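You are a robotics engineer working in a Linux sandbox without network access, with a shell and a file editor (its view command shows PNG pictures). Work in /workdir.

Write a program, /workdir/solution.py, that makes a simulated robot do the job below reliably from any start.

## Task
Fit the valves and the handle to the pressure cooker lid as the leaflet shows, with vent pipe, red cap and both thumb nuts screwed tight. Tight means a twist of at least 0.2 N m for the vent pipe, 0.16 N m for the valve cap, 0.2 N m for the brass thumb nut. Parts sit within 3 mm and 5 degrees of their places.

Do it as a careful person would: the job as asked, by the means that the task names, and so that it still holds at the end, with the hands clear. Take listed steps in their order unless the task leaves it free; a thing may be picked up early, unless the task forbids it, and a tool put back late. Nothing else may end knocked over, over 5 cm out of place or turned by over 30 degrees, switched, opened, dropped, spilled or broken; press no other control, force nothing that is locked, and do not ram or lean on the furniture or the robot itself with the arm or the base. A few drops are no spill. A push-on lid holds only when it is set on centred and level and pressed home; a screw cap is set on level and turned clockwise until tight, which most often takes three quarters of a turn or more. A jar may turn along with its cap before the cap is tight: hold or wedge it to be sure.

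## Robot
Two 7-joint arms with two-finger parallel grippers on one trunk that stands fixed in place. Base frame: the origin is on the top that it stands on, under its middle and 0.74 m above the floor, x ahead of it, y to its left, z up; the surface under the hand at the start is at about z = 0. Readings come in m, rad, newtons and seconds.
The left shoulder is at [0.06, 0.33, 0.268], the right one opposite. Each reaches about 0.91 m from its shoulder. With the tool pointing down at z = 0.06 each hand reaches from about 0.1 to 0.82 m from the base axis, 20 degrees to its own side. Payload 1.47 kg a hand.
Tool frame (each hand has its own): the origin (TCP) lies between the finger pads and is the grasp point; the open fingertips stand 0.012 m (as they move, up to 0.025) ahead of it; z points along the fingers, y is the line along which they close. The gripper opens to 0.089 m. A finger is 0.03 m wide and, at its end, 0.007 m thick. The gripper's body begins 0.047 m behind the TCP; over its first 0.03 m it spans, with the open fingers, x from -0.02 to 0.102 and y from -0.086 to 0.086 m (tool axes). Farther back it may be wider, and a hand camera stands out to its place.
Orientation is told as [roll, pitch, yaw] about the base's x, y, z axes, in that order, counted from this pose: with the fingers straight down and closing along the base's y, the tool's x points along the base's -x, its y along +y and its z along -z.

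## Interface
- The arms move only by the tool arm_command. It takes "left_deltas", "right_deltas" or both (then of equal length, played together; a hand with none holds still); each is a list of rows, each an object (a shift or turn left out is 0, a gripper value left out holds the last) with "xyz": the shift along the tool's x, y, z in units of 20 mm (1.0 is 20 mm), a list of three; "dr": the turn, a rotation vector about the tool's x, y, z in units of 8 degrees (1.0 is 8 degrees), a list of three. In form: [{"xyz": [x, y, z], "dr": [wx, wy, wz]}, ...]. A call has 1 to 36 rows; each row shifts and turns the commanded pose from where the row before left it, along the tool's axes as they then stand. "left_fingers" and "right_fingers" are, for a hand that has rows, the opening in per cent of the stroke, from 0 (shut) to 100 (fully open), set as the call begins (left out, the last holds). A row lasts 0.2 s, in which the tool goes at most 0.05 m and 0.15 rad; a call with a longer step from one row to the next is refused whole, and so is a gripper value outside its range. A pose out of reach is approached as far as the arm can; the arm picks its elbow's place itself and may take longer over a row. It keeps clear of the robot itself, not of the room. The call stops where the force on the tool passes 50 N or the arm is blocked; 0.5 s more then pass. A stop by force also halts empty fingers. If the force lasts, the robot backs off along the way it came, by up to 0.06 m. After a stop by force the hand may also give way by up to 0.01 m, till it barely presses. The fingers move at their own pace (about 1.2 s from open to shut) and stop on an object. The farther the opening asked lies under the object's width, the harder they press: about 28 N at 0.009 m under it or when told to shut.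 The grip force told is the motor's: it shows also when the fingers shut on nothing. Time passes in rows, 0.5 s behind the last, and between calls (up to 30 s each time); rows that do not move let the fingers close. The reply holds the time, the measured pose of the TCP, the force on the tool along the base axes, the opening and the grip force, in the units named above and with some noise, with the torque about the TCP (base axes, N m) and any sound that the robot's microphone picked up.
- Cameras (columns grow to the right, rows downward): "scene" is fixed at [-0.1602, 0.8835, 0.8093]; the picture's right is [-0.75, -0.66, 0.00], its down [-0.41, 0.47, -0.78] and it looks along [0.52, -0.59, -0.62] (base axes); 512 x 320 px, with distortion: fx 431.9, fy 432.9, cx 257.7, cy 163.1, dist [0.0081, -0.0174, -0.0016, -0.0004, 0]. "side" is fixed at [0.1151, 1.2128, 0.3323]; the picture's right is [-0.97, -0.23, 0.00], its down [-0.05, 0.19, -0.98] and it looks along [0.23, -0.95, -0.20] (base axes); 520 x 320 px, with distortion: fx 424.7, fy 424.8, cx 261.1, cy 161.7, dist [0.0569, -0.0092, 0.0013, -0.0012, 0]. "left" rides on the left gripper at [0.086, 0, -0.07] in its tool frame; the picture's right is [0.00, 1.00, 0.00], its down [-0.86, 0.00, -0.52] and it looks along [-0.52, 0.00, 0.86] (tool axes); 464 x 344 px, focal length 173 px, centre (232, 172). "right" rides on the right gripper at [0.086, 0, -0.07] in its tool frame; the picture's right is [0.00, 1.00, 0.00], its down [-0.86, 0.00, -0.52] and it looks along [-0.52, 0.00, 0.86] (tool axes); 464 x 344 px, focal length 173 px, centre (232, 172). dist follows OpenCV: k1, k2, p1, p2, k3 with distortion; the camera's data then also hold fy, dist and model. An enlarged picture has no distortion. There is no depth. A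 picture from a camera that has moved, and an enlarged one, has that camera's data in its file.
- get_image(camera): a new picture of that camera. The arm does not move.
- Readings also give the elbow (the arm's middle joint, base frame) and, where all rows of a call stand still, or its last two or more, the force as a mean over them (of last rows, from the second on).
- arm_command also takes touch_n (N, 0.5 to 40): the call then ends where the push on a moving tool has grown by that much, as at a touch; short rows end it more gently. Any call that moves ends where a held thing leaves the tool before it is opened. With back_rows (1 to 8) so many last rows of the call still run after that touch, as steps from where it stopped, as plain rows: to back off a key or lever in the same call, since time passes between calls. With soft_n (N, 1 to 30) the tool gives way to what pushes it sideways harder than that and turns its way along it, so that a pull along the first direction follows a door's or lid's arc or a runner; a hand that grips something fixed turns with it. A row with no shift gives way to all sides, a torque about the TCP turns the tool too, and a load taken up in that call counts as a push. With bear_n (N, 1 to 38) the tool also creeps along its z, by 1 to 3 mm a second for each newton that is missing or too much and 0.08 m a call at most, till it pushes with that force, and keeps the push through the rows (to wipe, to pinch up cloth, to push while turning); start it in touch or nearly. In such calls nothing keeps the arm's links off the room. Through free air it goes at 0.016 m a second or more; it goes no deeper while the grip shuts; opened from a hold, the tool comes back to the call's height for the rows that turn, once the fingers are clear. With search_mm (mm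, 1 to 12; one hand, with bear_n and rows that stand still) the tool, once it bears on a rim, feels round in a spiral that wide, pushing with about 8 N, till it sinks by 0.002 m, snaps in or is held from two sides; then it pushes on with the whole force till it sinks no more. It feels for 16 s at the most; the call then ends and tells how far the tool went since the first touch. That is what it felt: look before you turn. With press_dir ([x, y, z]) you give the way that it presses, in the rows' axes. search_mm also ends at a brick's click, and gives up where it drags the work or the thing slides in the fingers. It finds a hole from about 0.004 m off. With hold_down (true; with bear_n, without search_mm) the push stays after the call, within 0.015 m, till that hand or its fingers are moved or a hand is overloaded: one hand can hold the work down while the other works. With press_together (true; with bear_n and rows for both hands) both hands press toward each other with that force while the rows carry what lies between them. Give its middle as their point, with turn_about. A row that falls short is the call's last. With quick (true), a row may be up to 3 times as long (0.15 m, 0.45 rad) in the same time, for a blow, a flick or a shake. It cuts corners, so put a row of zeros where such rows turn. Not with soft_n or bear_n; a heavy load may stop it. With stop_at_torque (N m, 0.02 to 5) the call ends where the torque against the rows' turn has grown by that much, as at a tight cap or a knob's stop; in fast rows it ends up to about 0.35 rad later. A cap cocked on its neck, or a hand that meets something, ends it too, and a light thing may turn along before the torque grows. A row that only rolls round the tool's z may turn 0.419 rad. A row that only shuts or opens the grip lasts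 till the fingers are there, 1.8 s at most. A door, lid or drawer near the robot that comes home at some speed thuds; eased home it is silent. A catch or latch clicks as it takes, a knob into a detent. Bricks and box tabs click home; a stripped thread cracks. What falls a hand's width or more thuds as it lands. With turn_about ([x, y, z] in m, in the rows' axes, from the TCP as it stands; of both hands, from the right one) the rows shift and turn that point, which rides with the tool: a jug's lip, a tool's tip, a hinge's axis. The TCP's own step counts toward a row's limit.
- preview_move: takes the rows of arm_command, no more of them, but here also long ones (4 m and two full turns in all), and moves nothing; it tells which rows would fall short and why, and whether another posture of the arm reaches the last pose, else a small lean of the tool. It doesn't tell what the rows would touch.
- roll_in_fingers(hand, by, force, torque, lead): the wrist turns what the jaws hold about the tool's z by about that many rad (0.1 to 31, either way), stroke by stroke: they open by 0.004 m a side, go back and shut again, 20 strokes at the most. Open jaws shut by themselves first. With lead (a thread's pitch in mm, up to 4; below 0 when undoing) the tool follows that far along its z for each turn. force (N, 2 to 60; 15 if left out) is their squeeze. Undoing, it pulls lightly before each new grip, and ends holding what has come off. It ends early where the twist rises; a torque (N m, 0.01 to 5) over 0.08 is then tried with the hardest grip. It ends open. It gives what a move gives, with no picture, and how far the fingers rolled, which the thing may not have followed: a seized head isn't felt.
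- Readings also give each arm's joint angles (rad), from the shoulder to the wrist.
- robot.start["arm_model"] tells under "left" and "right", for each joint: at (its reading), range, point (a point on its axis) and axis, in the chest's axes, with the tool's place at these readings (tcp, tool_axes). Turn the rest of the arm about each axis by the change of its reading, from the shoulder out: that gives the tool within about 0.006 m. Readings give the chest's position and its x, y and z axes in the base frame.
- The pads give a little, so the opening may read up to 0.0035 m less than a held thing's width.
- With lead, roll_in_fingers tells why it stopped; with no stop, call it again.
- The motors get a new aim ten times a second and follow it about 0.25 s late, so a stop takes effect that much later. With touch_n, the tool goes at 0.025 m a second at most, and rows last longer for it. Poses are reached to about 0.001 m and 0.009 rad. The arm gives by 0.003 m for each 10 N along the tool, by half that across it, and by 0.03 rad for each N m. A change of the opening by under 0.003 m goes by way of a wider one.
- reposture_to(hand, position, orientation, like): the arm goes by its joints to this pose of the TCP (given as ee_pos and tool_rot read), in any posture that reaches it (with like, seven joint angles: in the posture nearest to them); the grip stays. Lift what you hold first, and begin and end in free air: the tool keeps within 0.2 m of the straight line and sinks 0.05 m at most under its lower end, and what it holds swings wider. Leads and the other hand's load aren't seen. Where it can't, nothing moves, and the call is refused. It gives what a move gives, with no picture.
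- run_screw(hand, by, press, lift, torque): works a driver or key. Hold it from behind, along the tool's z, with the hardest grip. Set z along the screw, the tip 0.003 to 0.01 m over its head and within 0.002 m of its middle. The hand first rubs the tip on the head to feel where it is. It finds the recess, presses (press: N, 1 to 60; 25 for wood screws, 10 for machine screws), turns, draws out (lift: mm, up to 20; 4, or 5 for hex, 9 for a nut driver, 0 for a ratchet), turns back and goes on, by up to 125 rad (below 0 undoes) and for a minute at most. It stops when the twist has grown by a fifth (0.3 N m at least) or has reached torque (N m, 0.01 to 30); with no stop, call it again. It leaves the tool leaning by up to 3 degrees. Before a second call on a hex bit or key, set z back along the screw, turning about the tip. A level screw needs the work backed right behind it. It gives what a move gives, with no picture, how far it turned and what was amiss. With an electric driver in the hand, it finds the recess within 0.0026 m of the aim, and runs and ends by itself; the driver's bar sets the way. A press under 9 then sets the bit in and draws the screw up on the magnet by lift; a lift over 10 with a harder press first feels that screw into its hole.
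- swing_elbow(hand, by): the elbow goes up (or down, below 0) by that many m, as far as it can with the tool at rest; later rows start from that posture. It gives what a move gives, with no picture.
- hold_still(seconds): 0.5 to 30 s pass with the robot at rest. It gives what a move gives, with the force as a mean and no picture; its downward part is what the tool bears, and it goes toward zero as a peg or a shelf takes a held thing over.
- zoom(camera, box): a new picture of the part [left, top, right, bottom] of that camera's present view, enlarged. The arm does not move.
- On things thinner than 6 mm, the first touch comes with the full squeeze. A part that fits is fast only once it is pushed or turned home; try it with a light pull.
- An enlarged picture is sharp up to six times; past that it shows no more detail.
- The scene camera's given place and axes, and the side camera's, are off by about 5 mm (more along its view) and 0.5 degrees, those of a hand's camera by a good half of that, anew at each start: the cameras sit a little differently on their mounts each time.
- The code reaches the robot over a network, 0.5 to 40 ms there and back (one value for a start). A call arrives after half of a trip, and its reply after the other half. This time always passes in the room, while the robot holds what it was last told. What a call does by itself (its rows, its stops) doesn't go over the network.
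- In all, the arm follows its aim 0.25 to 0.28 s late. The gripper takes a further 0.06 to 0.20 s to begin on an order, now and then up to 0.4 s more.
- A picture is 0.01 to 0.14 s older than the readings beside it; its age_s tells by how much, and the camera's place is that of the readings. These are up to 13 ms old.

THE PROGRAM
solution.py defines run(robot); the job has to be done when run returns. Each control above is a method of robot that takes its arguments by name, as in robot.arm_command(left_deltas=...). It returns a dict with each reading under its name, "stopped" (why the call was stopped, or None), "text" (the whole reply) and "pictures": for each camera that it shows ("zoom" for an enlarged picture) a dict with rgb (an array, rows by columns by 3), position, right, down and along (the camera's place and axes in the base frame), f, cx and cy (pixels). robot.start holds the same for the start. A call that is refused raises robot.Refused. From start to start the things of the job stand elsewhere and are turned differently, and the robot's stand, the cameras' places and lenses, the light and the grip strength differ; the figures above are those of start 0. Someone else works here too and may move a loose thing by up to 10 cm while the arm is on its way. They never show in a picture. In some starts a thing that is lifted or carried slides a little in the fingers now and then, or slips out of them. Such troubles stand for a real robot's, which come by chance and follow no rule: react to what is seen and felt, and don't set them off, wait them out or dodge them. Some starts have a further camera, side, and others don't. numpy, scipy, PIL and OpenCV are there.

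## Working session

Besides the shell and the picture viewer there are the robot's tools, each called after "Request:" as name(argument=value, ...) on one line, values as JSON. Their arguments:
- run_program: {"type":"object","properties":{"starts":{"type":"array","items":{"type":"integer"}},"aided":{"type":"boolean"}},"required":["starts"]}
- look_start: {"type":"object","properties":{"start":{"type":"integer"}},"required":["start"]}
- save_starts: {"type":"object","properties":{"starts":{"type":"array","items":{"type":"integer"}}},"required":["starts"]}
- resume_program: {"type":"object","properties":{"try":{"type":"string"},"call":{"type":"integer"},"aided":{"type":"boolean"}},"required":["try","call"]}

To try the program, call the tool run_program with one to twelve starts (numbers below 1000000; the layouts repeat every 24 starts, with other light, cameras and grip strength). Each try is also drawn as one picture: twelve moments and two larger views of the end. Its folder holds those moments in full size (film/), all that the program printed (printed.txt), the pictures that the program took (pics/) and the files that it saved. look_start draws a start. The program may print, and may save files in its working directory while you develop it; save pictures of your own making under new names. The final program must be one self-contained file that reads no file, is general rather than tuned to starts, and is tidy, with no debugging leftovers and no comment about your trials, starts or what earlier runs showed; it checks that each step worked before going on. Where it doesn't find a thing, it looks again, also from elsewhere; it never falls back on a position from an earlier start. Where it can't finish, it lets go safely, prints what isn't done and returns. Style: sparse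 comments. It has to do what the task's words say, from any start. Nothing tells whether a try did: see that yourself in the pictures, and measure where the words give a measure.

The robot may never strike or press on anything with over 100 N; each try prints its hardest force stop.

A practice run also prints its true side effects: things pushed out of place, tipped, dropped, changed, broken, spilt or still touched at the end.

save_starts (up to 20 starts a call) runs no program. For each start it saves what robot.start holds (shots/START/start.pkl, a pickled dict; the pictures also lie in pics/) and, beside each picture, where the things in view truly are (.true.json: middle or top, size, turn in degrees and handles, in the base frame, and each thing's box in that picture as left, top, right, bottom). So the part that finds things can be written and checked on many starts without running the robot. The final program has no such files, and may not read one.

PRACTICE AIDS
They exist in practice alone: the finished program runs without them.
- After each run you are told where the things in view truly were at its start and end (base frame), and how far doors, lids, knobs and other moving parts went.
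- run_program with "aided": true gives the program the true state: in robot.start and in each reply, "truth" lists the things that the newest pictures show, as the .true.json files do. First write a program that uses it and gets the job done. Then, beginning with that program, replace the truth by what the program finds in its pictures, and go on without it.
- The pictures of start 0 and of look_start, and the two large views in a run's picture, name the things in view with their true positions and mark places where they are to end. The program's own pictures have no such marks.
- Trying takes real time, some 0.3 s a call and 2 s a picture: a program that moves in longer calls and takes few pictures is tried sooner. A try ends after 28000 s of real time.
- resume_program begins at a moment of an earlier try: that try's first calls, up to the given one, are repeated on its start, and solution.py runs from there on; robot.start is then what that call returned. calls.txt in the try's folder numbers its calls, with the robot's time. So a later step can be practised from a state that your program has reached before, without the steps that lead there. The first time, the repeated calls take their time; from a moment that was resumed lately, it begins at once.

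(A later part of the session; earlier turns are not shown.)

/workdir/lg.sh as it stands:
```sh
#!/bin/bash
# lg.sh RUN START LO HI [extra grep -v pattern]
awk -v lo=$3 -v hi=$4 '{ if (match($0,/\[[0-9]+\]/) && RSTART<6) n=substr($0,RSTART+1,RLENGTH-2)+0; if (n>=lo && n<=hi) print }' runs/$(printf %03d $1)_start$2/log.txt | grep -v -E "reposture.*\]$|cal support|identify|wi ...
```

```bash
cd /workdir; cat src/l_job.py
```

```text
# ---------------------------------------------------------------- the job

class Job:
    def __init__(self, robot):
        self.room, readings = Room(), dict(robot.start)
        self.arms = [Arm(robot, side, self.room, readings) for side in ("left", "right")]
        self.arms[0].other, self.arms[1].other = self.arms[::-1]
        self.scout = Scout(self.room, self.arms)
        self.tightened = set()

    def hold_course(self, arm, thing, options):
        def drawback(tool):
            sight = beads(thing.middle, tool(HAND_CAMERA.p) + 0.02 * UP, 0, 12)[2:]
            hidden = self.room.gap_to_things(sight, [thing]) < 0.004
            return hidden + sum((line @ tool.R[:, 1]) ** 2 for line in thing.snags)

        width = span(held(thing, options[0][1][1]))
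        options = [(cost + 2 * drawback(poses[1]), poses) for cost, poses in options]
        for penalty, spare in (0, 0.016), (1.5, 0.008):
            course = arm.best(options, width + spare, [thing], width - 0.006)
            if course:
                return course._replace(cost=course.cost + penalty)
        return None

    def site_course(self, arm, step, load):
        yaws = (0, np.pi) if step.kind == "handle" else YAWS
        options = placings(load, self.room.site(step, step.rise + 0.004), yaws, step.meets - step.rise + 0.027)
        return arm.best(options, span(load) + 0.008, step.marks)

    def direct(self, thing, step):
        """The cheapest hold in which the same arm can bring a part to its place."""
        rated, options = [], stance(thing.pose) == 0 and axial_holds(thing)
        for arm in self.arms:
            course = options and arm.calibrated and self.hold_course(arm, thing, options)
            onward = course and self.site_course(arm, step, held(thing, course.poses[1]))
            if onward:
                rated.append((course.cost + onward.cost + 2 * arm.whim(), course))
        return min(rated, key=lambda r: r[0])[1] if rated else None

    def indirect(self, thing, righting):
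        """Each arm's best few holds in which to turn a part up, or else to move it."""
        groups, best = other_holds(thing, self.room.level(thing.middle), righting), []
        for arm in self.arms:
            best += by_cost(self.hold_course(arm, thing, options) for options in groups)[:3]
        return by_cost(best)

    def promising(self, thing, pose, step):
        """Whether a part could be fitted, or turned further up, if it had that pose."""
        true, thing.pose = thing.pose, pose
        found = self.indirect(thing, True) if stance(pose) else self.direct(thing, step)
        thing.pose = true
        return bool(found)

    def plan(self, thing, step):
        """A way to take a part; and, unless it can go straight to its place, where to put it down first."""
        course = self.direct(thing, step)
        if course:
            return course, None
        usual = Thing(thing.kind, Pose(UP * (GRIPS[thing.kind].tips[0] + fingertip(0.025)), TOOL_DOWN))
        fitters = [arm.chain.shoulder for arm in self.arms if arm.calibrated and self.site_course(arm, step, usual)]
        if not fitters:
            raise Failed(f"the place for the {step.name} is out of reach")
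        spots = self.room.free_spots((thing.middle + self.room.site(step).p) / 2, thing.shape.reach, fitters, [thing])
        for righting in (True, False) if stance(thing.pose) else (False,):
            courses = self.indirect(thing, righting)
            for spot, course in product(spots, courses):
                load = held(thing, course.poses[1])
                rest = resting(load).shifted(spot)
                for yaws in YAWS[::2, None] if stance(rest) == 1 or thing.kind == "handle" else [YAWS]:
                    placing = course.arm.best(placings(load, rest, yaws), course.width, [thing])
                    if placing and placing.cost < 1.5:
                        if self.promising(thing, Pose(rest.p, placing.poses[1].R @ load.pose.R), step):
                            return course, (spot, yaws)
        self.room.forget(thing)
        raise Failed(f"no way to take hold of the {thing.kind}")

    def grasp(self, course, thing):
        arm, shape, width = course.arm, thing.shape, course.width
        arm.fingers(min(width, arm.width))
        arm.travel(course)
        arm.fingers(width)
        tips = placed(course.poses[1], finger_balls(round(width, 3)))[:, 2].min()
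        rise = max(0, thing.pose(shape.corners)[:, 2].max() - tips) + 0.004
        if arm.move(course.poses[1].shifted(UP * (rise + 0.006)), touch_n=5):
            raise Failed(f"the hand met something above the {thing.kind}")
        view = arm.look(thing.middle, shape.reach + 0.012)
        seen, support = locate(view, shape, thing.pose, 0.006)
        trace("take " + thing.kind, view, (shape, seen), support=support, d=(seen(shape.middle) - thing.middle) * 1000, p=seen(shape.middle) * 1000)
        if support < 0.4:
            self.room.forget(thing)
            raise Failed(f"the {thing.kind} is not where it was")
        thing.pose, goal = seen, seen @ thing.pose.inverse() @ course.poses[1]
        arm.move(goal.shifted(UP * rise))
        arm.settle(goal.shifted(UP * rise), within=0.8 * MM)
        if arm.move(goal, step=0.004, touch_n=4) and arm.pose.p[2] > goal.p[2] + 1.5 * MM:
            thing.snags.append(goal.R[:, 1])
            raise Failed(f"the fingers met something beside the {thing.kind}")
        arm.settle(goal, within=0.7 * MM, tries=2)
        load = held(thing, goal)
        deeper = placed(goal.shifted(-1.5 * MM * UP), finger_balls(round(span(load), 3)))
        if self.room.gap_to_things(deeper, [thing]) < 0.5 * MM:
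            arm.move(goal.shifted(-0.004 * UP), step=0.001, touch_n=2)
        arm.fingers(0)
        if abs(arm.width - span(load)) > 0.003:
            arm.fingers(width)
            raise Failed(f"the fingers did not close on the {thing.kind}")
        load.pose.p += arm.pose.inverse()(goal.p) * [1, 0, 1]
        arm.load, arm.gripped = load, arm.width

    def take(self, course, thing):
        arm = course.arm
        self.grasp(course, thing)
        self.room.forget(thing)
        arm.load.pose, _ = measure_load(arm, look_at_load(arm), [2 * MM, 2 * MM, 0, 0, 0, 0], np.eye(3))
        if self.room.from_lid(thing.middle) < LID.radius and not arm.lift_off():
            arm.let_go()
            raise Failed(f"the {thing.kind} is fast on the lid")
        arm.lift()

    def put_down(self, arm, place=None):
        """Puts what is held on the table, at a planned spot and yaws or else wherever there is room."""
        load, room = arm.load, self.room
        places = [(spot, YAWS) for spot in room.free_spots(arm.pose.p, load.shape.reach, [arm.chain.shoulder])]
        for spot, yaws in [place] * bool(place) + places:
            course = arm.best(placings(load, resting(load).shifted(spot), yaws), span(load) + 0.016)
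            if course:
                break
        else:
            raise Failed(f"no room to put the {load.kind} down")
        arm.travel(course)
        follow_load(arm, look_at_load(arm))
        [(_, (_, goal))] = placings(load, resting(load).shifted(spot), [arm.yaw])
        arm.move(goal.shifted(0.012 * UP), touch_n=4)
        arm.move(goal.shifted(-0.005 * UP), step=0.001, touch_n=2)
        if arm.pose.p[2] > goal.p[2] + 0.03:
            room.keep_off.append(spot)
            raise Failed(f"something is in the way where the {load.kind} was to be put down")
        thing = arm.give_up_load()
        thing.pose.p[2] = -thing.shape.lowest(thing.pose.R)
        room.loose.append(thing)
        arm.let_go()

    def fetch(self, step):
        """Gets a step's part into a hand that can fit it, by way of the table if it must be turned or handed over."""
        for _ in range(5):
            thing = self.scout.find(step.kind)
            course = self.direct(thing, step)
            self.scout.examine(thing, [course.arm] if course else self.arms, yaw_of(course.poses[1]) if course else 0)
            course, place = self.plan(thing, step)
            trace("plan", side=course.arm.side, cost=course.cost, place=place[0] if place else "direct")
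            self.take(course, thing)
            if not place:
                return course.arm
            self.put_down(course.arm, place)
        raise Failed(f"the {step.kind} can't be brought into a good hold")

    def aim(self, arm, step):
        """Goes above the load's place and looks at both; returns the tool's pose with the load home."""
        load, scout, room = arm.load, self.scout, self.room
        if len(step.marks) > 1:
            scout.align_lid(*[scout.visit(arm, name) for name in step.marks])
        course = self.site_course(arm, step, load)
        if not course:
            raise Failed(f"the place for the {step.name} is out of reach")
        arm.travel(course)
        if len(step.marks) > 1:
            views = look_at_load(arm)
        else:
            views = [arm.look((arm.pose(load.middle) + room.site(step, step.meets).p) / 2, 0.038)]
            scout.align_lid(scout.sight(arm, step.marks[0], views[0]))
        if not follow_load(arm, views):
            raise Failed(f"the {step.kind} has slid in the fingers")
        site, now = room.site(step), arm.pose @ load.pose
        R = aligning(now.axis, UP) @ now.R
        if step.kind == "handle":
            R = site.R @ about_z(np.pi * (site.R[:, 0] @ now.R[:, 0] < 0))
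        return Pose(site.p, R) @ load.pose.inverse()

    def set_on(self, arm, step):
        """Brings the load onto its fitting, far enough for it to stay there."""
        load = arm.load

        def height():
            trace("height", part=(self.room.site(step, 0).inverse() @ arm.pose @ load.pose).p * 1000)
            return arm.pose(load.pose.p)[2] - LID.height

        for _ in range(4):
            goal = self.aim(arm, step)
            above = goal.shifted(UP * (step.meets - step.rise + 0.0025))
            for push in 3, 3, 3, 5, 7:
                if push == 3 and height() > step.enters:
                    arm.move(above)
                    arm.settle(above, load.pose(HANDLE_HOLES) if step.kind == "handle" else load.pose.p)
                    trace("above", part=(self.room.site(step, 0).inverse() @ arm.pose @ load.pose).p * 1000)
                if height() > step.sits + 1.5 * MM:
                    arm.move(goal.shifted(-0.002 * UP), step=0.002, touch_n=push)
            if height() > step.enters and step.kind != "washer":  # a washer would tilt in the fingers
                arm.command([{}, {}], bear_n=10, search_mm=4)
            views = look_at_load(arm)
            load.pose, _ = measure_load(arm, views, [0, 0.5 * MM, 3 * MM, 0, 0.02, 0], views[0].tool.R)
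            if height() < step.enters:
                return self.scout.align_lid(([*step.spot, 0], arm.pose(load.pose.p)))
            arm.move(goal.shifted(UP * (step.meets - step.rise + 0.03)))
        raise Failed(f"the {step.kind} does not go onto its fitting")

    def screw(self, arm, step, height):
        """Screws the gripped part down from that height until it is tight; takes it off if it jams or doesn't take."""
        load, wrench = arm.load, Wrench(arm, step, height)
        tight = wrench.tighten()
        trace("screwed", tight=tight, start=height * 1000, end=wrench.height * 1000)
        if tight and wrench.height < step.rise + 2 * MM:
            return self.tightened.add(step.name)
        wrench.undo()
        if arm.lift_off():
            arm.load = load
        raise Failed(f"the {step.name} does not screw home")

    def look_over(self, step, arms):
        """How a part sits on its fitting, if it was last seen there. If all is well, it counts as fitted."""
        room = self.room
        last = room.last_seen.get(step.kind) if step.kind in self.scout.missing() else None
        if last is None or np.linalg.norm((last - room.site(step).p)[:2]) > 0.06:
            return None
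        seen = self.scout.inspect(step, arms)
        if seen and (is_on(step, seen) and step.name in self.tightened if step.pitch else is_home(step, seen)):
            self.scout.align_lid(([*step.spot, 0], room.site(step, 0)(seen.p)))
            room.on_lid[step.name] = SHAPES[step.kind], room.lid.inverse() @ room.site(step)
        return seen

    def fit(self, step):
        """Fits a part, from wherever an earlier attempt has left it."""
        room = self.room
        seen = self.look_over(step, [arm for arm in self.arms if arm.calibrated])
        if step.name in room.on_lid:
            return
        self.tightened.discard(step.name)
        if seen and step.pitch and is_on(step, seen):
            thing = Thing(step.kind, room.site(step, 0).shifted(room.lid.R @ seen.p))
            course = self.direct(thing, step)
            if not course:
                raise Failed(f"the {step.name} is out of reach")
            arm, height = course.arm, seen.p[2]
            self.grasp(course, thing)
        else:
            if seen:
                room.loose.append(Thing(step.kind, room.site(step, 0) @ seen))
            arm, height = self.fetch(step), step.sits
            self.set_on(arm, step)
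        if step.pitch:
            self.screw(arm, step, height)
        arm.let_go()
        self.look_over(step, [arm])
        if step.name not in room.on_lid:
            raise Failed(f"the {step.name} is not home")

    def withdraw(self):
        """Brings both hands clear of what is on the table, and empties them."""
        for arm in self.arms:
            if not arm.load and arm.readings[arm.side + "_finger_force"] > 5:
                arm.fingers(arm.width + 0.007)
            if self.room.gap_to_things(arm.tips(arm.pose, arm.width)) < 0.025:
                arm.lift()
        for arm in self.arms:
            if arm.load:
                self.put_down(arm)

    def persist(self, action, *arguments, tries=10):
        """Repeats an action until it works, from a fresh look after each setback."""
        failure = None
        for attempt in range(tries):
            for arm in self.arms:
                arm.setbacks, arm.refused = attempt, arm.refused if attempt else []
            try:
                if failure:
                    self.withdraw()
                    self.scout.find_lid()
                return action(*arguments)
            except Failed as setback:
                failure = setback
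                trace("SETBACK", why=str(setback))
        raise failure

    def prepare(self):
        for arm in self.arms:
            self.scout.calibrate(arm)
        self.scout.search(set(SHAPES), self.room.lid.p, 0.48, 7)
        for arm in self.arms:
            self.scout.calibrate(arm)

    def stand_clear(self):
        self.withdraw()
        for arm in self.arms:
            arm.make_way(np.array([[*self.room.lid.p, 0.17]]))


def run(robot):
    job = Job(robot)
    try:
        job.scout.get_bearings(robot.start["pictures"])
        job.persist(job.scout.find_lid, tries=3)
        job.persist(job.prepare)
        for step in STEPS:
            trace("=====", step=step.name)
            job.persist(job.fit, step)
    except Failed as failure:
        left = ", ".join(step.name for step in STEPS if step.name not in job.room.on_lid)
        print(f"Not done: {left} ({failure}).")
    try:
        if job.room.lid:
            job.stand_clear()
    except Failed as failure:
        print(f"The hands are not clear: {failure}.")
```

```bash
cd /workdir; cat fits.py | head -30; ls runs/032_start120 | head -20; grep -n "handle" runs/032_start120/log.txt | cut -c1-200 | head -60
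```

```text
"""fits.py RUN START n n n-m ...: overlays of those calls -> m.png"""
import sys,glob,cv2,numpy as np
run,s=map(int,sys.argv[1:3]); want=set()
for a in sys.argv[3:]:
    r=list(map(int,a.split('-'))); want|=set(range(r[0],r[-1]+1))
F=[f for f in sorted(glob.glob(f'runs/{run:03d}_start{s}/fit_*.jpg')) if int(f.split('_')[-2]) in want]
T=[cv2.resize(cv2.imread(f),(464,344),interpolation=cv2.INTER_AREA) for f in F]; c=min(4,len(T))
while len(T)%c: T.append(T[0]*0)
cv2.imwrite('m.png',np.vstack([np.hstack(T[i:i+c]) for i in range(0,len(T),c)]))
calls.pkl
calls.txt
film
film.png
fit_0003_000.jpg
fit_0009_001.jpg
fit_0012_002.jpg
fit_0015_003.jpg
fit_0018_004.jpg
fit_0021_005.jpg
fit_0024_006.jpg
fit_0030_007.jpg
fit_0033_008.jpg
fit_0036_009.jpg
fit_0039_010.jpg
fit_0042_011.jpg
fit_0045_012.jpg
fit_0048_013.jpg
fit_0049_014.jpg
fit_0050_015.jpg
43: [53] identify handle merit=0.06 p=[474.56 -93.38  24.6 ] axis=[ 0. -0.  1.]
49: [60] identify handle merit=1.24 p=[476.74 585.62  24.6 ] axis=[0. 0. 1.]
262: [252] ===== step=handle real=683
265: [258] examine handle merit=1.22 d=[ 0.58  0.24 -0.  ] axis=[ 0. -0.  1.] views=2
271: [263] take handle support=0.77 d=[-0.7  -0.46  0.  ] p=[476.62 585.41  24.6 ]
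283: [277] SETBACK why=the handle has slipped
289: [285] identify handle merit=0.06 p=[279.27 200.44  61.1 ] axis=[-0.  0.  1.]
290: [286] identify handle merit=0.92 p=[483.65 384.19  15.  ] axis=[-0.77 -0.64 -0.  ]
293: [292] examine handle merit=0.92 d=[ 1.21 -0.1   0.  ] axis=[-0.82 -0.57 -0.  ] views=2
303: [301] take handle support=0.73 d=[ 0.54 -0.82 -0.  ] p=[485.4  383.27  15.  ]
326: [330] examine handle merit=0.89 d=[15.47 28.4  -9.92] axis=[0.5  0.87 0.  ] views=2
336: [339] take handle support=0.78 d=[-2.59  2.67  0.  ] p=[ 372.45 -228.2    15.  ]
343: [345] SETBACK why=the fingers did not close on the handle
358: [364] examine handle merit=0.97 d=[ 1.96  1.58 -0.  ] axis=[ 0.49  0.87 -0.  ] views=2
363: [368] take handle support=0.77 d=[-0.78  1.92 -0.  ] p=[ 373.63 -224.71   15.  ]
370: [374] SETBACK why=the fingers did not close on the handle
386: [394] examine handle merit=0.99 d=[ 0.88 -1.49  0.  ] axis=[0.53 0.85 0.  ] views=2
391: [398] take handle support=0.76 d=[ 0.28  3.21 -0.  ] p=[ 374.79 -222.99   15.  ]
395: [401] SETBACK why=the fingers met something beside the handle
403: [413] examine handle merit=0.98 d=[ 0.98 -2.05  0.  ] axis=[0.51 0.86 0.  ] views=2
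408: [417] take handle support=0.79 d=[-1.23  2.68 -0.  ] p=[ 374.54 -222.36   15.  ]
413: [421] SETBACK why=the fingers met something beside the handle
430: [442] examine handle merit=1.07 d=[-0.04 -2.55  0.62] axis=[ 0.5   0.85 -0.19] views=2
435: [446] take handle support=0.53 d=[-1.49 -0.53  0.  ] p=[ 373.   -225.44   15.62]
456: [471] examine handle merit=1.25 d=[ 2.39  5.23 -0.23] axis=[ 0. -0.  1.] views=2
462: [476] take handle support=0.91 d=[-1.12  0.16  0.  ] p=[ 361.78 -255.79   24.6 ]
472: [488] SETBACK why=the handle has slipped
484: [502] identify handle merit=0.96 p=[ 366.3  -268.29   24.6 ] axis=[-0. -0.  1.]
492: [513] examine handle merit=1.17 d=[-3.23 -1.82 -0.  ] axis=[ 0. -0.  1.] views=2
499: [519] take handle support=0.25 d=[-0.07  0.31  0.  ] p=[ 363.  -269.8   24.6]
500: [519] SETBACK why=the handle is not where it was
511: [532] identify handle merit=1.27 p=[ 279.12 -247.06   24.6 ] axis=[0. 0. 1.]
518: [542] examine handle merit=1.22 d=[-0.4   0.31 -0.  ] axis=[0. 0. 1.] views=2
527: [550] take handle support=0.87 d=[ 1.23 -0.04  0.  ] p=[ 279.94 -246.79   24.6 ]
```

```bash
cd /workdir; python3 - <<'E'
import cv2,glob,numpy as np
F=[f for f in sorted(glob.glob('runs/032_start120/fit_*.jpg')) if int(f.split('_')[-2]) in (291,292,329,330,363,364,339,368)]
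print(F)
T=[cv2.imread(f) for f in F]
print([t.shape for t in T])
T=[cv2.resize(t,(696,516)) for t in T][:6]
while len(T)%2: T.append(T[0]*0)
cv2.imwrite('m.png',np.vstack([np.hstack(T[i:i+2]) for i in range(0,len(T),2)]))
E
W=170 ./lg.sh 32 120 293 346
```

```text
['runs/032_start120/fit_0292_074.jpg', 'runs/032_start120/fit_0292_075.jpg', 'runs/032_start120/fit_0330_080.jpg', 'runs/032_start120/fit_0330_081.jpg', 'runs/032_start120/fit_0339_082.jpg', 'runs/032_start120/fit_0364_084.jpg', 'runs/032_start120/fit_0364_085.jpg', 'runs/032_start120/fit_0368_086.jpg']
[(344, 464, 3), (344, 464, 3), (344, 464, 3), (344, 464, 3), (344, 464, 3), (344, 464, 3), (344, 464, 3), (344, 464, 3)]
 [293] t=483 r {'right_fingers': 28.0} p=[ 582.11 -190.49 300.12] w=25.0 F=[0.5, -0.8, 0.6]
 [299] t=495 r {'touch_n': 5} p=[453.01 417.41 67.62] w=25.0 F=[-0.3, -0.1, -0.3]
 [301] take handle support=0.73 d=[ 0.54 -0.82 -0. ] p=[485.4 383.27 15. ]
 [302] t=497 r {} p=[454.02 416.46 58.83] w=25.0 F=[0.0, -0.9, -0.3]
 [303] t=498 r {} p=[453.52 417.66 60.43] w=25.0 F=[-0.5, -0.4, -0.8]
 [304] t=499 r {} p=[453.32 415.46 59.93] w=25.0 F=[-0.5, -0.1, 0.8]
 [305] t=499 r {} p=[453.02 416.96 60.73] w=25.0 F=[-1.0, 0.3, 1.1]
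 [306] t=501 r {'touch_n': 4} p=[453.52 415.16 43.63] w=25.0 F=[-0.3, 0.1, 0.8]
 [307] t=502 r {} p=[453.22 416.56 43.23] w=24.6 F=[0.0, -1.1, 3.3]
 [308] t=504 r {'right_fingers': 0.0} p=[453.22 416.66 42.73] w=12.0 F=[0.4, 0.2, 1.8]
 [311] load support=0.66 free=[0 1] d=[-1.53 -1.14 -1.83] tilt=[-0. -0. 0.]
 [312] t=507 r {} p=[453.85 417.17 112.12] w=12.0 F=[0.9, -0.2, -1.8]
 [320] load support=0.64 free=[0 1] d=[ 0.04 -0.03 -0. ] tilt=[ 0. 0. -0.]
 [320] load support=0.73 free=[0 1 2 4] d=[ 1.63 0.09 -0.14] tilt=[-0. 6.88 0. ]
 [321] t=520 r {'touch_n': 4} p=[ 386.81 -306.7 42.28] w=12.0 F=[-0.1, 0.2, -0.4]
 [322] t=524 r {'touch_n': 2} p=[ 384.21 -305.4 30.58] w=12.0 F=[-0.6, -0.1, 0.6] STOP16 touch
 [323] t=525 r {'right_fingers': 21.3} p=[ 384.21 -305.4 30.48] w=19.3 F=[-0.3, 0.0, 0.6]
 [324] t=527 r {} p=[ 383.21 -305.9 101.68] w=19.3 F=[-0.8, 0.6, 0.5]
 [330] examine handle merit=0.89 d=[15.47 28.4 -9.92] axis=[0.5 0.87 0. ] views=2
 [330] examine 
 [330] plan side=left cost=4.56 place=[ 0.36 -0.26 0. ]
 [336] t=556 l {'left_fingers': 28.0} p=[ 338.44 -202.27 114.48] w=24.6 F=[0.7, 0.4, -0.3]
 [337] t=558 l {'touch_n': 5} p=[ 337.44 -200.37 67.98] w=24.6 F=[0.3, 0.7, -0.1]
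 [339] take handle support=0.78 d=[-2.59 2.67 0. ] p=[ 372.45 -228.2 15. ]
 [340] t=560 l {} p=[ 338.23 -200.08 61.84] w=24.6 F=[-0.4, 0.2, 0.8]
 [341] t=561 l {} p=[ 336.53 -199.78 61.54] w=24.6 F=[0.0, 1.2, 0.9]
 [342] t=563 l {'touch_n': 4} p=[ 337.03 -200.38 45.34] w=24.6 F=[0.3, -1.2, 4.0]
 [343] t=563 l {} p=[ 336.73 -199.78 44.64] w=24.6 F=[1.4, -0.6, 3.4]
 [344] t=565 l {'left_fingers': 0.0} p=[ 336.43 -199.58 44.24] w=12.4 F=[0.2, 0.4, 4.6]
 [345] t=566 l {'left_fingers': 28.0} p=[ 336.53 -198.98 44.54] w=25.4 F=[-0.5, 0.0, 1.5]
 [345] SETBACK why=the fingers did not close on the handle
 [346] t=568 l {} p=[ 337.53 -196.78 113.24] w=25.4 F=[0.3, 0.7, 0.1]
```

View /workdir/m.png

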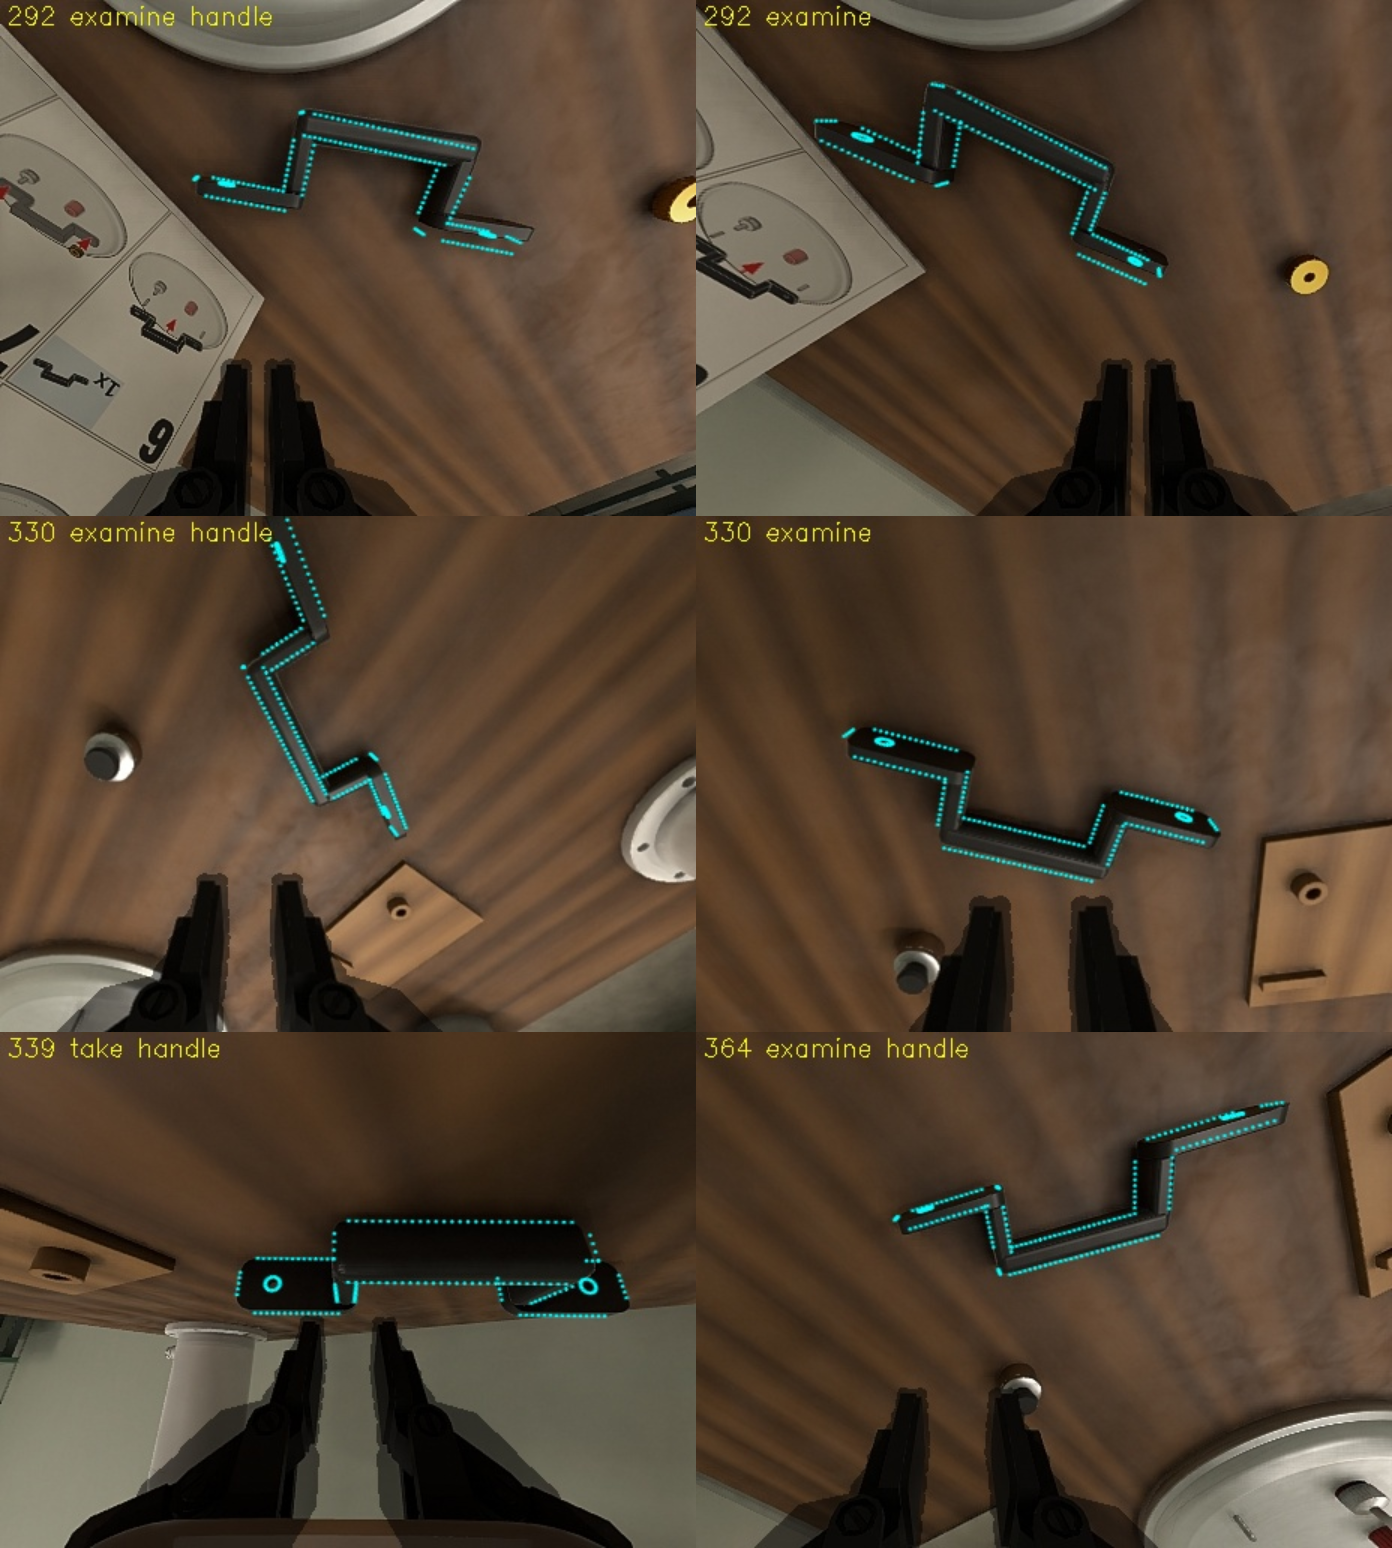

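```bash
cd /workdir; cat src/i_sight.py; sed -n 75,186p src/c_view.py
```

```text
# ---------------------------------------------------------------- measuring with a hand's camera

def viewpoints(point, spot, yaws=YAWS):
    """Options that put a point at a given spot of the tool's frame."""
    return [(0, [Pose(point - R @ spot, R)]) for R in (tool_pose(point, yaw).R for yaw in yaws)]


def view_course(arm, point, size, yaw, unlike=()):
    """The way to a slanting view of something of that size, from another side than the given views and if possible
    with the hand at that yaw."""
    spots = np.array([(0.06, 0.07, 0.08), (0.06, -0.07, 0.08), (0, 0, 0.09), (0.06, 0.09, 0.14), (0.06, -0.09, 0.14),
                      (-0.02, 0, 0.15), (-0.06, 0, 0.2)]) + [0, 0, 0.6 * size]
    options = []
    for (rank, spot), by in product(enumerate(spots), np.radians(np.arange(-165, 181, 15))):
        [(_, [pose])] = viewpoints(point, spot, [yaw + by])
        if all(angle_between(pose(HAND_CAMERA.p) - point, view.pose.p - point) > 0.55 for view in unlike):
            options.append((0.3 * rank + 0.5 * abs(by), [pose]))
    return arm.best(options, arm.width)


def two_views(arms, point, size, yaw):
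    """Close pictures of something from two sides, as far as one of the arms can get there."""
    course, views = cheapest(view_course(arm, point, size, yaw) for arm in arms), []
    while course:
        course.arm.travel(course)
        views.append(course.arm.look(point, size + 0.02))
        course = len(views) < 2 and view_course(course.arm, point, size, course.arm.yaw, views)
    return views


def calibration_courses(arm, shape, pose):
    top = pose(UP * shape.height)
    outward = heading(top - arm.chain.shoulder) + np.pi
    courses = []
    for side, spots in [(-1, [(0, 0.08, 0.08), (0, 0, 0.16)]), (0, [(0.08, 0, 0.1), (0, 0, 0.06)]),
                        (1, [(0, 0, 0.06), (0, -0.08, 0.08)])]:
        for spot in spots:
            options = [(abs(d) + 5 * more, viewpoints(top, np.array(spot) + UP * more, [outward + 2 * side + d])[0][1])
                       for d in (0, -0.3, 0.3, -0.6, 0.6) for more in (0, 0.04, 0.08)]
            course = arm.best([(cost, [poses[0].shifted(-0.025 * UP), poses[0]]) for cost, poses in options])
            if course:
                courses.append(course._replace(poses=course.poses[1:], postures=course.postures[1:]))
    yaws = np.array([heading(course.poses[0].R[:, 0]) for course in courses])
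    return courses if len(courses) >= 5 and abs(np.exp(1j * yaws).mean()) < 0.6 else None


def calibrate(arm, courses, shape, pose):
    """Finds how the camera sits on the hand from views of one upright thing; returns that thing's pose."""
    shots, top = [], UP * shape.height

    def solution(x):
        return Pose(x[:3], turn(x[3:6])), pose.shifted([*x[6:], 0])

    def errors(x):
        mount, mark = solution(x)
        seen = np.array([(told @ mount).inverse()(mark(top)) for told, _ in shots])
        misses = seen[:, :2] / seen[:, 2:] - [ray for _, ray in shots]
        return np.r_[misses.ravel() / 0.0006, x[:3] / (6 * MM), x[3:6] / 0.012]

    for course in courses:
        arm.travel(course)
        view = arm.look(pose(shape.middle), 0.02 + shape.reach)
        seen, support = locate(view, shape, pose, 0.018)
        seen = refine([view], shape, seen, RESTING + [0, 0, 3 * MM, 0, 0, 0], reaches=(3, 2, 2))
        trace("cal", view, (shape, seen), support=support, d=(seen.p - pose.p) * 1000)
        if support > 0.45:
            ray = view.pose.inverse()(seen(top))
            shots.append((view.told, ray[:2] / ray[2]))
    if len(shots) < 5:
        raise Failed("the mark for the camera is not where it was")
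    fit = least_squares(errors, np.zeros(8), x_scale=0.001)
    trace("calibrated", x=fit.x * 1000, miss=fit.fun[:-6])
    if np.abs(fit.fun[:-6]).max() > 4:
        raise Failed("the views of the mark for the camera disagree")
    arm.mount, mark = solution(fit.x)
    arm.calibrated = True
    return mark


def look_at_load(arm):
    load = arm.load
    if load.kind != "handle":
        return [arm.look(arm.pose(load.middle), load.shape.reach + 0.008)]
    hole = max(load.pose(HANDLE_HOLES), key=lambda p: p[0])
    return [arm.look(), arm.look(arm.pose(hole), 0.03)]


def measure_load(arm, views, slack, axes):
    """How the load sits in the fingers, if it can only have moved in the given ways; and how well that fits."""
    load, view = arm.load, views[0]
    for each in views:
        each.blind = np.zeros_like(each.blind)
    seen = refine(views, load.shape, view.tool @ load.pose, np.array(slack), axes, (16, 12, 8, 5, 3, 2, 2))
    trace("load", views[-1], (load.shape, seen), support=view.support(load.shape, seen), free=str(np.flatnonzero(slack)), d=((view.tool.inverse() @ seen)(load.shape.middle) - load.middle) * 1000, tilt=np.degrees(turn_of(view.tool.R.T @ seen.R @ load.pose.R.T)))
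    return view.tool.inverse() @ seen, view.support(load.shape, seen)


def follow_load(arm, views):
    """Brings the load's pose up to date; tells whether it is still held well enough to be fitted."""
    load, axes = arm.load, views[0].tool.R
    shifted, support = measure_load(arm, views, [3 * MM, 1 * MM, 0, 0, 0, 0], axes)
    turned, better = measure_load(arm, views, [4 * MM, 0.5 * MM, 4 * MM, 0, 0.2, 0], axes)
    shift, tilt = np.linalg.norm(shifted.p - load.pose.p), angle_between(turned.axis, load.pose.axis)
    if shift < 0.8 * MM and support > 0.8 * better:
        return support > 0.3
    trace("SLID", shift=shift * 1000, tilt=np.degrees(tilt))
    load.pose = turned
    return better > 0.3 and shift < 4 * MM and tilt < np.radians(6)
        return values if uv.ndim == 3 else values[0]

    def outline(self, shape, pose):
        """A shape's edges in the world and in the picture, with their normals there."""
        P, T = shape.contour(pose.inverse()(self.pose.p))
        P = pose(P)
        uv = self.pixel(P)
        t = unit(self.pixel(P + 1e-4 * T @ pose.R.T) - uv)
        return P, uv, np.c_[-t[:, 1], t[:, 0]]

    def nearest_edges(self, uv, normal, reach):
        offsets = np.arange(-reach - 1, reach + 1.1, 0.5)
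        values = self.sample(self.smooth, uv[:, None] + offsets[:, None] * normal[:, None])
        slope = np.linalg.norm(values[:, 2:] - values[:, :-2], axis=2)
        before, here, after = slope[:, :-2], slope[:, 1:-1], slope[:, 2:]
        offsets = offsets[2:-2]
        merit = np.sqrt(here) * ((here >= before) & (here >= after)) * np.exp(-0.5 * (offsets / reach) ** 2)
        pick = np.arange(len(uv)), merit.argmax(1)
        bow = np.minimum(before[pick] - 2 * here[pick] + after[pick], -1e-6)
        found = merit[pick] > 0
        shift = offsets[pick[1]] + found * 0.25 * (before[pick] - after[pick]) / bow
        return shift, found * np.clip((here[pick] - 0.015) / 0.06, 0, 1)

    def edge_terms(self, shape, pose, reach):
        """For each edge point: where it is, its error in pixels, the error's gradient and a weight."""
        P, uv, normal = self.outline(shape, pose)
        shown = self.shows(uv, 2)
        if shown.sum() < 8:
            return np.zeros((0, 3)), np.zeros(0), np.zeros((0, 3)), np.zeros(0)
        P, uv, normal = P[shown], uv[shown], normal[shown]
        shift, strength = self.nearest_edges(uv, normal, reach)
        gradient = np.stack([((self.pixel(P + d) - uv) * normal).sum(1) for d in np.eye(3) * 1e-5], 1) / 1e-5
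        return P, shift, gradient, strength

    def support(self, shape, pose):
        """The share of a shape's edges that the picture bears out, and their length in the picture."""
        P, shift, _, strength = self.edge_terms(shape, pose, 2)
        if len(P) < 0.5 * len(self.outline(shape, pose)[0]) or not len(P):
            return 0.0
        return float((strength * np.exp(-0.5 * (shift / 1.6) ** 2)).mean())

    def edge_maps(self, step):
        """Edge strength in eight directions, at one pixel in step."""
        small = cv2.resize(cv2.GaussianBlur(self.log, (0, 0), 0.5 * step), None, fx=1 / step, fy=1 / step,
                           interpolation=cv2.INTER_AREA)
        gx, gy = cv2.Sobel(small, -1, 1, 0) / 8, cv2.Sobel(small, -1, 0, 1) / 8
        along = [np.linalg.norm(gx * np.cos(a) + gy * np.sin(a), axis=2) for a in np.arange(8) * np.pi / 8]
        maps = [np.tanh(np.maximum(along[k] - along[k - 4], 0) / 0.07) for k in range(8)]
        return np.array([m - 0.6 * cv2.blur(m, (9, 9)) for m in maps], np.float32)


def solve_weighted(J, error, weight, prior, x, reach):
    """A robust least-squares step from x, drawn toward zero by prior."""
    step = np.zeros(len(x))
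    for _ in range(4):
        w = weight / (1 + ((error - J @ step) / max(0.7, reach / 3)) ** 2)
        step = np.linalg.solve(J.T @ (w[:, None] * J) + np.diag(prior), J.T @ (w * error) - prior * x)
    return step


def refine(views, shape, pose, slack, axes=np.eye(3), reaches=(8, 5, 3, 2, 2)):
    """Fits a pose to the edges. slack: how far it may shift along and turn about axes."""
    x, start, pivot = np.zeros(6), pose, pose(shape.middle)
    prior = 1 / np.maximum(slack, 1e-5) ** 2
    for reach in reaches:
        P, shift, gradient, strength = (np.concatenate(a) for a in
                                        zip(*[v.edge_terms(shape, pose, reach) for v in views]))
        if len(P) < 8:
            break
        J = np.c_[gradient @ axes, np.cross(P - pose(shape.middle), gradient) @ axes]
        x += solve_weighted(J, shift, strength * 40 / len(P), prior, x, reach)
        R = turn(axes @ x[3:]) @ start.R
        pose = Pose(pivot + axes @ x[:3] - R @ shape.middle, R)
    return pose


def locate(view, shape, pose, within):
    """Looks for a shape near a pose, resting in the same way; also tells how well it fits."""
    fits = [refine([view], shape, slide(view, shape, [pose], reach, 1)[0], RESTING) for reach in (within, within / 4)]
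    return max(((fit, view.support(shape, fit)) for fit in fits), key=lambda rated: rated[1])


def triangulate(views, shape, pose, within):
    """The pose near a given one, at any height and tilt, that fits several views."""
    middle = pose(shape.middle)
    rays = [unit(slide(view, shape, [pose], within, 1)[0](shape.middle) - view.pose.p) for view in views]
    across = [np.eye(3) - np.outer(ray, ray) for ray in rays]
    misses = sum(a @ (view.pose.p - middle) for a, view in zip(across, views))
    return refine(views, shape, pose.shifted(np.linalg.solve(sum(across) + 0.002 * np.eye(3), misses)), LOOSE)


def slide(view, shape, guesses, within, keep=3):
    """Slides each guessed pose over the picture, by up to within (m); the best few, at their own heights."""
    scale = view.f[0] / view.depth(guesses[0](shape.middle))
    step = int(np.clip(round(scale * min(shape.reach, 0.02) / 25), 1, 3))
    span = int(np.clip(within * scale / step, 2, view.size[0] / step))
    maps = np.pad(view.edge_maps(step), ((0, 0), (2 * span, 2 * span), (2 * span, 2 * span)))
    rated = []
    for guess in guesses:
        _, uv, normal = view.outline(shape, guess)
        cells = ((uv + 0.5) / step - 0.5).round().astype(int) + span
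        bins = (np.arctan2(normal[:, 1], normal[:, 0]) * 8 / np.pi).round().astype(int) % 8
        total = np.zeros((2 * span + 1, 2 * span + 1), np.float32)
        for (u, v), k in zip(cells, bins):
            if 0 <= u < maps.shape[2] - 2 * span and 0 <= v < maps.shape[1] - 2 * span:
                total += maps[k, v:v + 2 * span + 1, u:u + 2 * span + 1]
        _, best, _, at = cv2.minMaxLoc(total)
        middle = guess(shape.middle)
        moved = view.on_level(view.pixel(middle) + (np.array(at) - span) * step, middle[2])
        rated.append((best / (len(uv) + 20), guess.shifted(moved - middle)))
    return [pose for _, pose in sorted(rated, key=lambda r: -r[0])[:keep]]
```

```bash
cd /workdir; python3 fits.py 32 120 301 311 320 398 417 446-466; W=150 ./lg.sh 32 120 396 402;  W=150 ./lg.sh 32 120 415 422; W=150 ./lg.sh 32 120 440 471
```

```text
 [396] t=673 l {'touch_n': 5} p=[ 338.68 -195.96 66.66] w=25.5 F=[-0.2, -0.4, -0.9]
 [398] take handle support=0.76 d=[ 0.28 3.21 -0. ] p=[ 374.79 -222.99 15. ]
 [399] t=675 l {} p=[ 339.24 -193.63 61.31] w=25.5 F=[0.4, 0.3, -0.1]
 [400] t=676 l {} p=[ 338.54 -194.93 62.61] w=25.5 F=[-0.3, 0.7, 0.1]
 [401] t=678 l {'touch_n': 4} p=[ 340.04 -193.83 48.91] w=25.5 F=[-0.3, -0.1, -0.6] STOP5 touch
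 [401] SETBACK why=the fingers met something beside the handle
 [402] t=679 l {} p=[ 339.14 -195.23 119.21] w=25.5 F=[0.3, 1.2, 0.9]
 [415] t=711 l {'touch_n': 5} p=[ 340.79 -196.14 68.85] w=25.5 F=[-0.6, 0.6, -0.7]
 [417] take handle support=0.79 d=[-1.23 2.68 -0. ] p=[ 374.54 -222.36 15. ]
 [418] t=713 l {} p=[ 337.69 -194.16 61.76] w=25.5 F=[0.4, 0.1, 0.0]
 [419] t=714 l {} p=[ 339.19 -192.76 60.66] w=25.5 F=[0.1, 0.3, -0.3]
 [420] t=714 l {} p=[ 337.89 -193.76 60.76] w=25.5 F=[0.0, 0.8, -0.1]
 [421] t=716 l {'touch_n': 4} p=[ 339.49 -194.76 46.76] w=25.5 F=[0.5, 0.6, 0.7] STOP5 touch
 [421] SETBACK why=the fingers met something beside the handle
 [422] t=718 l {} p=[ 338.09 -196.16 118.36] w=25.5 F=[-0.2, -0.3, 0.5]
 [442] examine handle merit=1.07 d=[-0.04 -2.55 0.62] axis=[ 0.5 0.85 -0.19] views=2
 [442] examine 
 [442] plan side=left cost=10.56 place=[ 0.36 -0.26 0. ]
 [444] t=768 l {'touch_n': 5} p=[ 340.77 -194.46 70.23] w=25.5 F=[0.0, 0.4, 0.2]
 [446] take handle support=0.53 d=[-1.49 -0.53 0. ] p=[ 373. -225.44 15.62]
 [447] t=770 l {} p=[ 338.41 -192.47 66.22] w=25.5 F=[-0.1, -0.6, 0.3]
 [448] t=770 l {} p=[ 338.41 -194.17 64.82] w=25.5 F=[0.5, 0.0, 0.1]
 [449] t=772 l {'touch_n': 4} p=[ 337.51 -195.47 45.72] w=25.5 F=[-0.1, 0.4, 0.6]
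 [450] t=773 l {} p=[ 339.31 -193.57 46.72] w=25.5 F=[-0.6, 0.6, 0.7]
 [451] t=773 l {} p=[ 338.51 -193.97 45.72] w=25.5 F=[0.7, -0.4, 0.0]
 [452] t=775 l {'left_fingers': 0.0} p=[ 338.51 -194.07 45.72] w=11.9 F=[-0.9, 0.7, 1.0]
 [455] load support=0.39 free=[0 1] d=[-0.26 3.02 0.29] tilt=[-0. 0. 0.]
 [456] t=777 l {} p=[ 338.03 -193.05 117.36] w=11.9 F=[-0.4, -0.6, -1.1]
 [456] REFUSED left it found no way there; nothing moved from=[ 338.03 -193.05 117.36] q=[0.84 0.46 0.02 1.95 1.25 0.87 0.98] to=[ 408.52 -228.41 99.6
 [461] load support=0.49 free=[0 1] d=[-0.23 -0.74 0. ] tilt=[-0. 0. 0.]
 [461] load support=0.76 free=[0 1 2 4] d=[ 5.5 -0.38 -4.67] tilt=[-0. 9.87 0. ]
 [461] SLID shift=0.77 tilt=9.87
 [462] t=787 l {'touch_n': 4} p=[ 407.56 -228.07 42.74] w=11.9 F=[-1.1, -0.1, -0.7]
 [463] t=790 l {'touch_n': 2} p=[ 408.76 -229.87 31.04] w=11.9 F=[0.0, -0.5, 1.2] STOP14 touch
 [464] t=791 l {'left_fingers': 21.2} p=[ 408.46 -229.47 30.74] w=18.4 F=[-0.2, 0.1, 0.2]
 [465] t=793 l {} p=[ 410.06 -230.07 98.94] w=18.4 F=[-0.1, 0.0, 0.0]
 [471] examine handle merit=1.25 d=[ 2.39 5.23 -0.23] axis=[ 0. -0. 1.] views=2
 [471] examine 
 [471] plan side=left cost=0.88 place=direct
```

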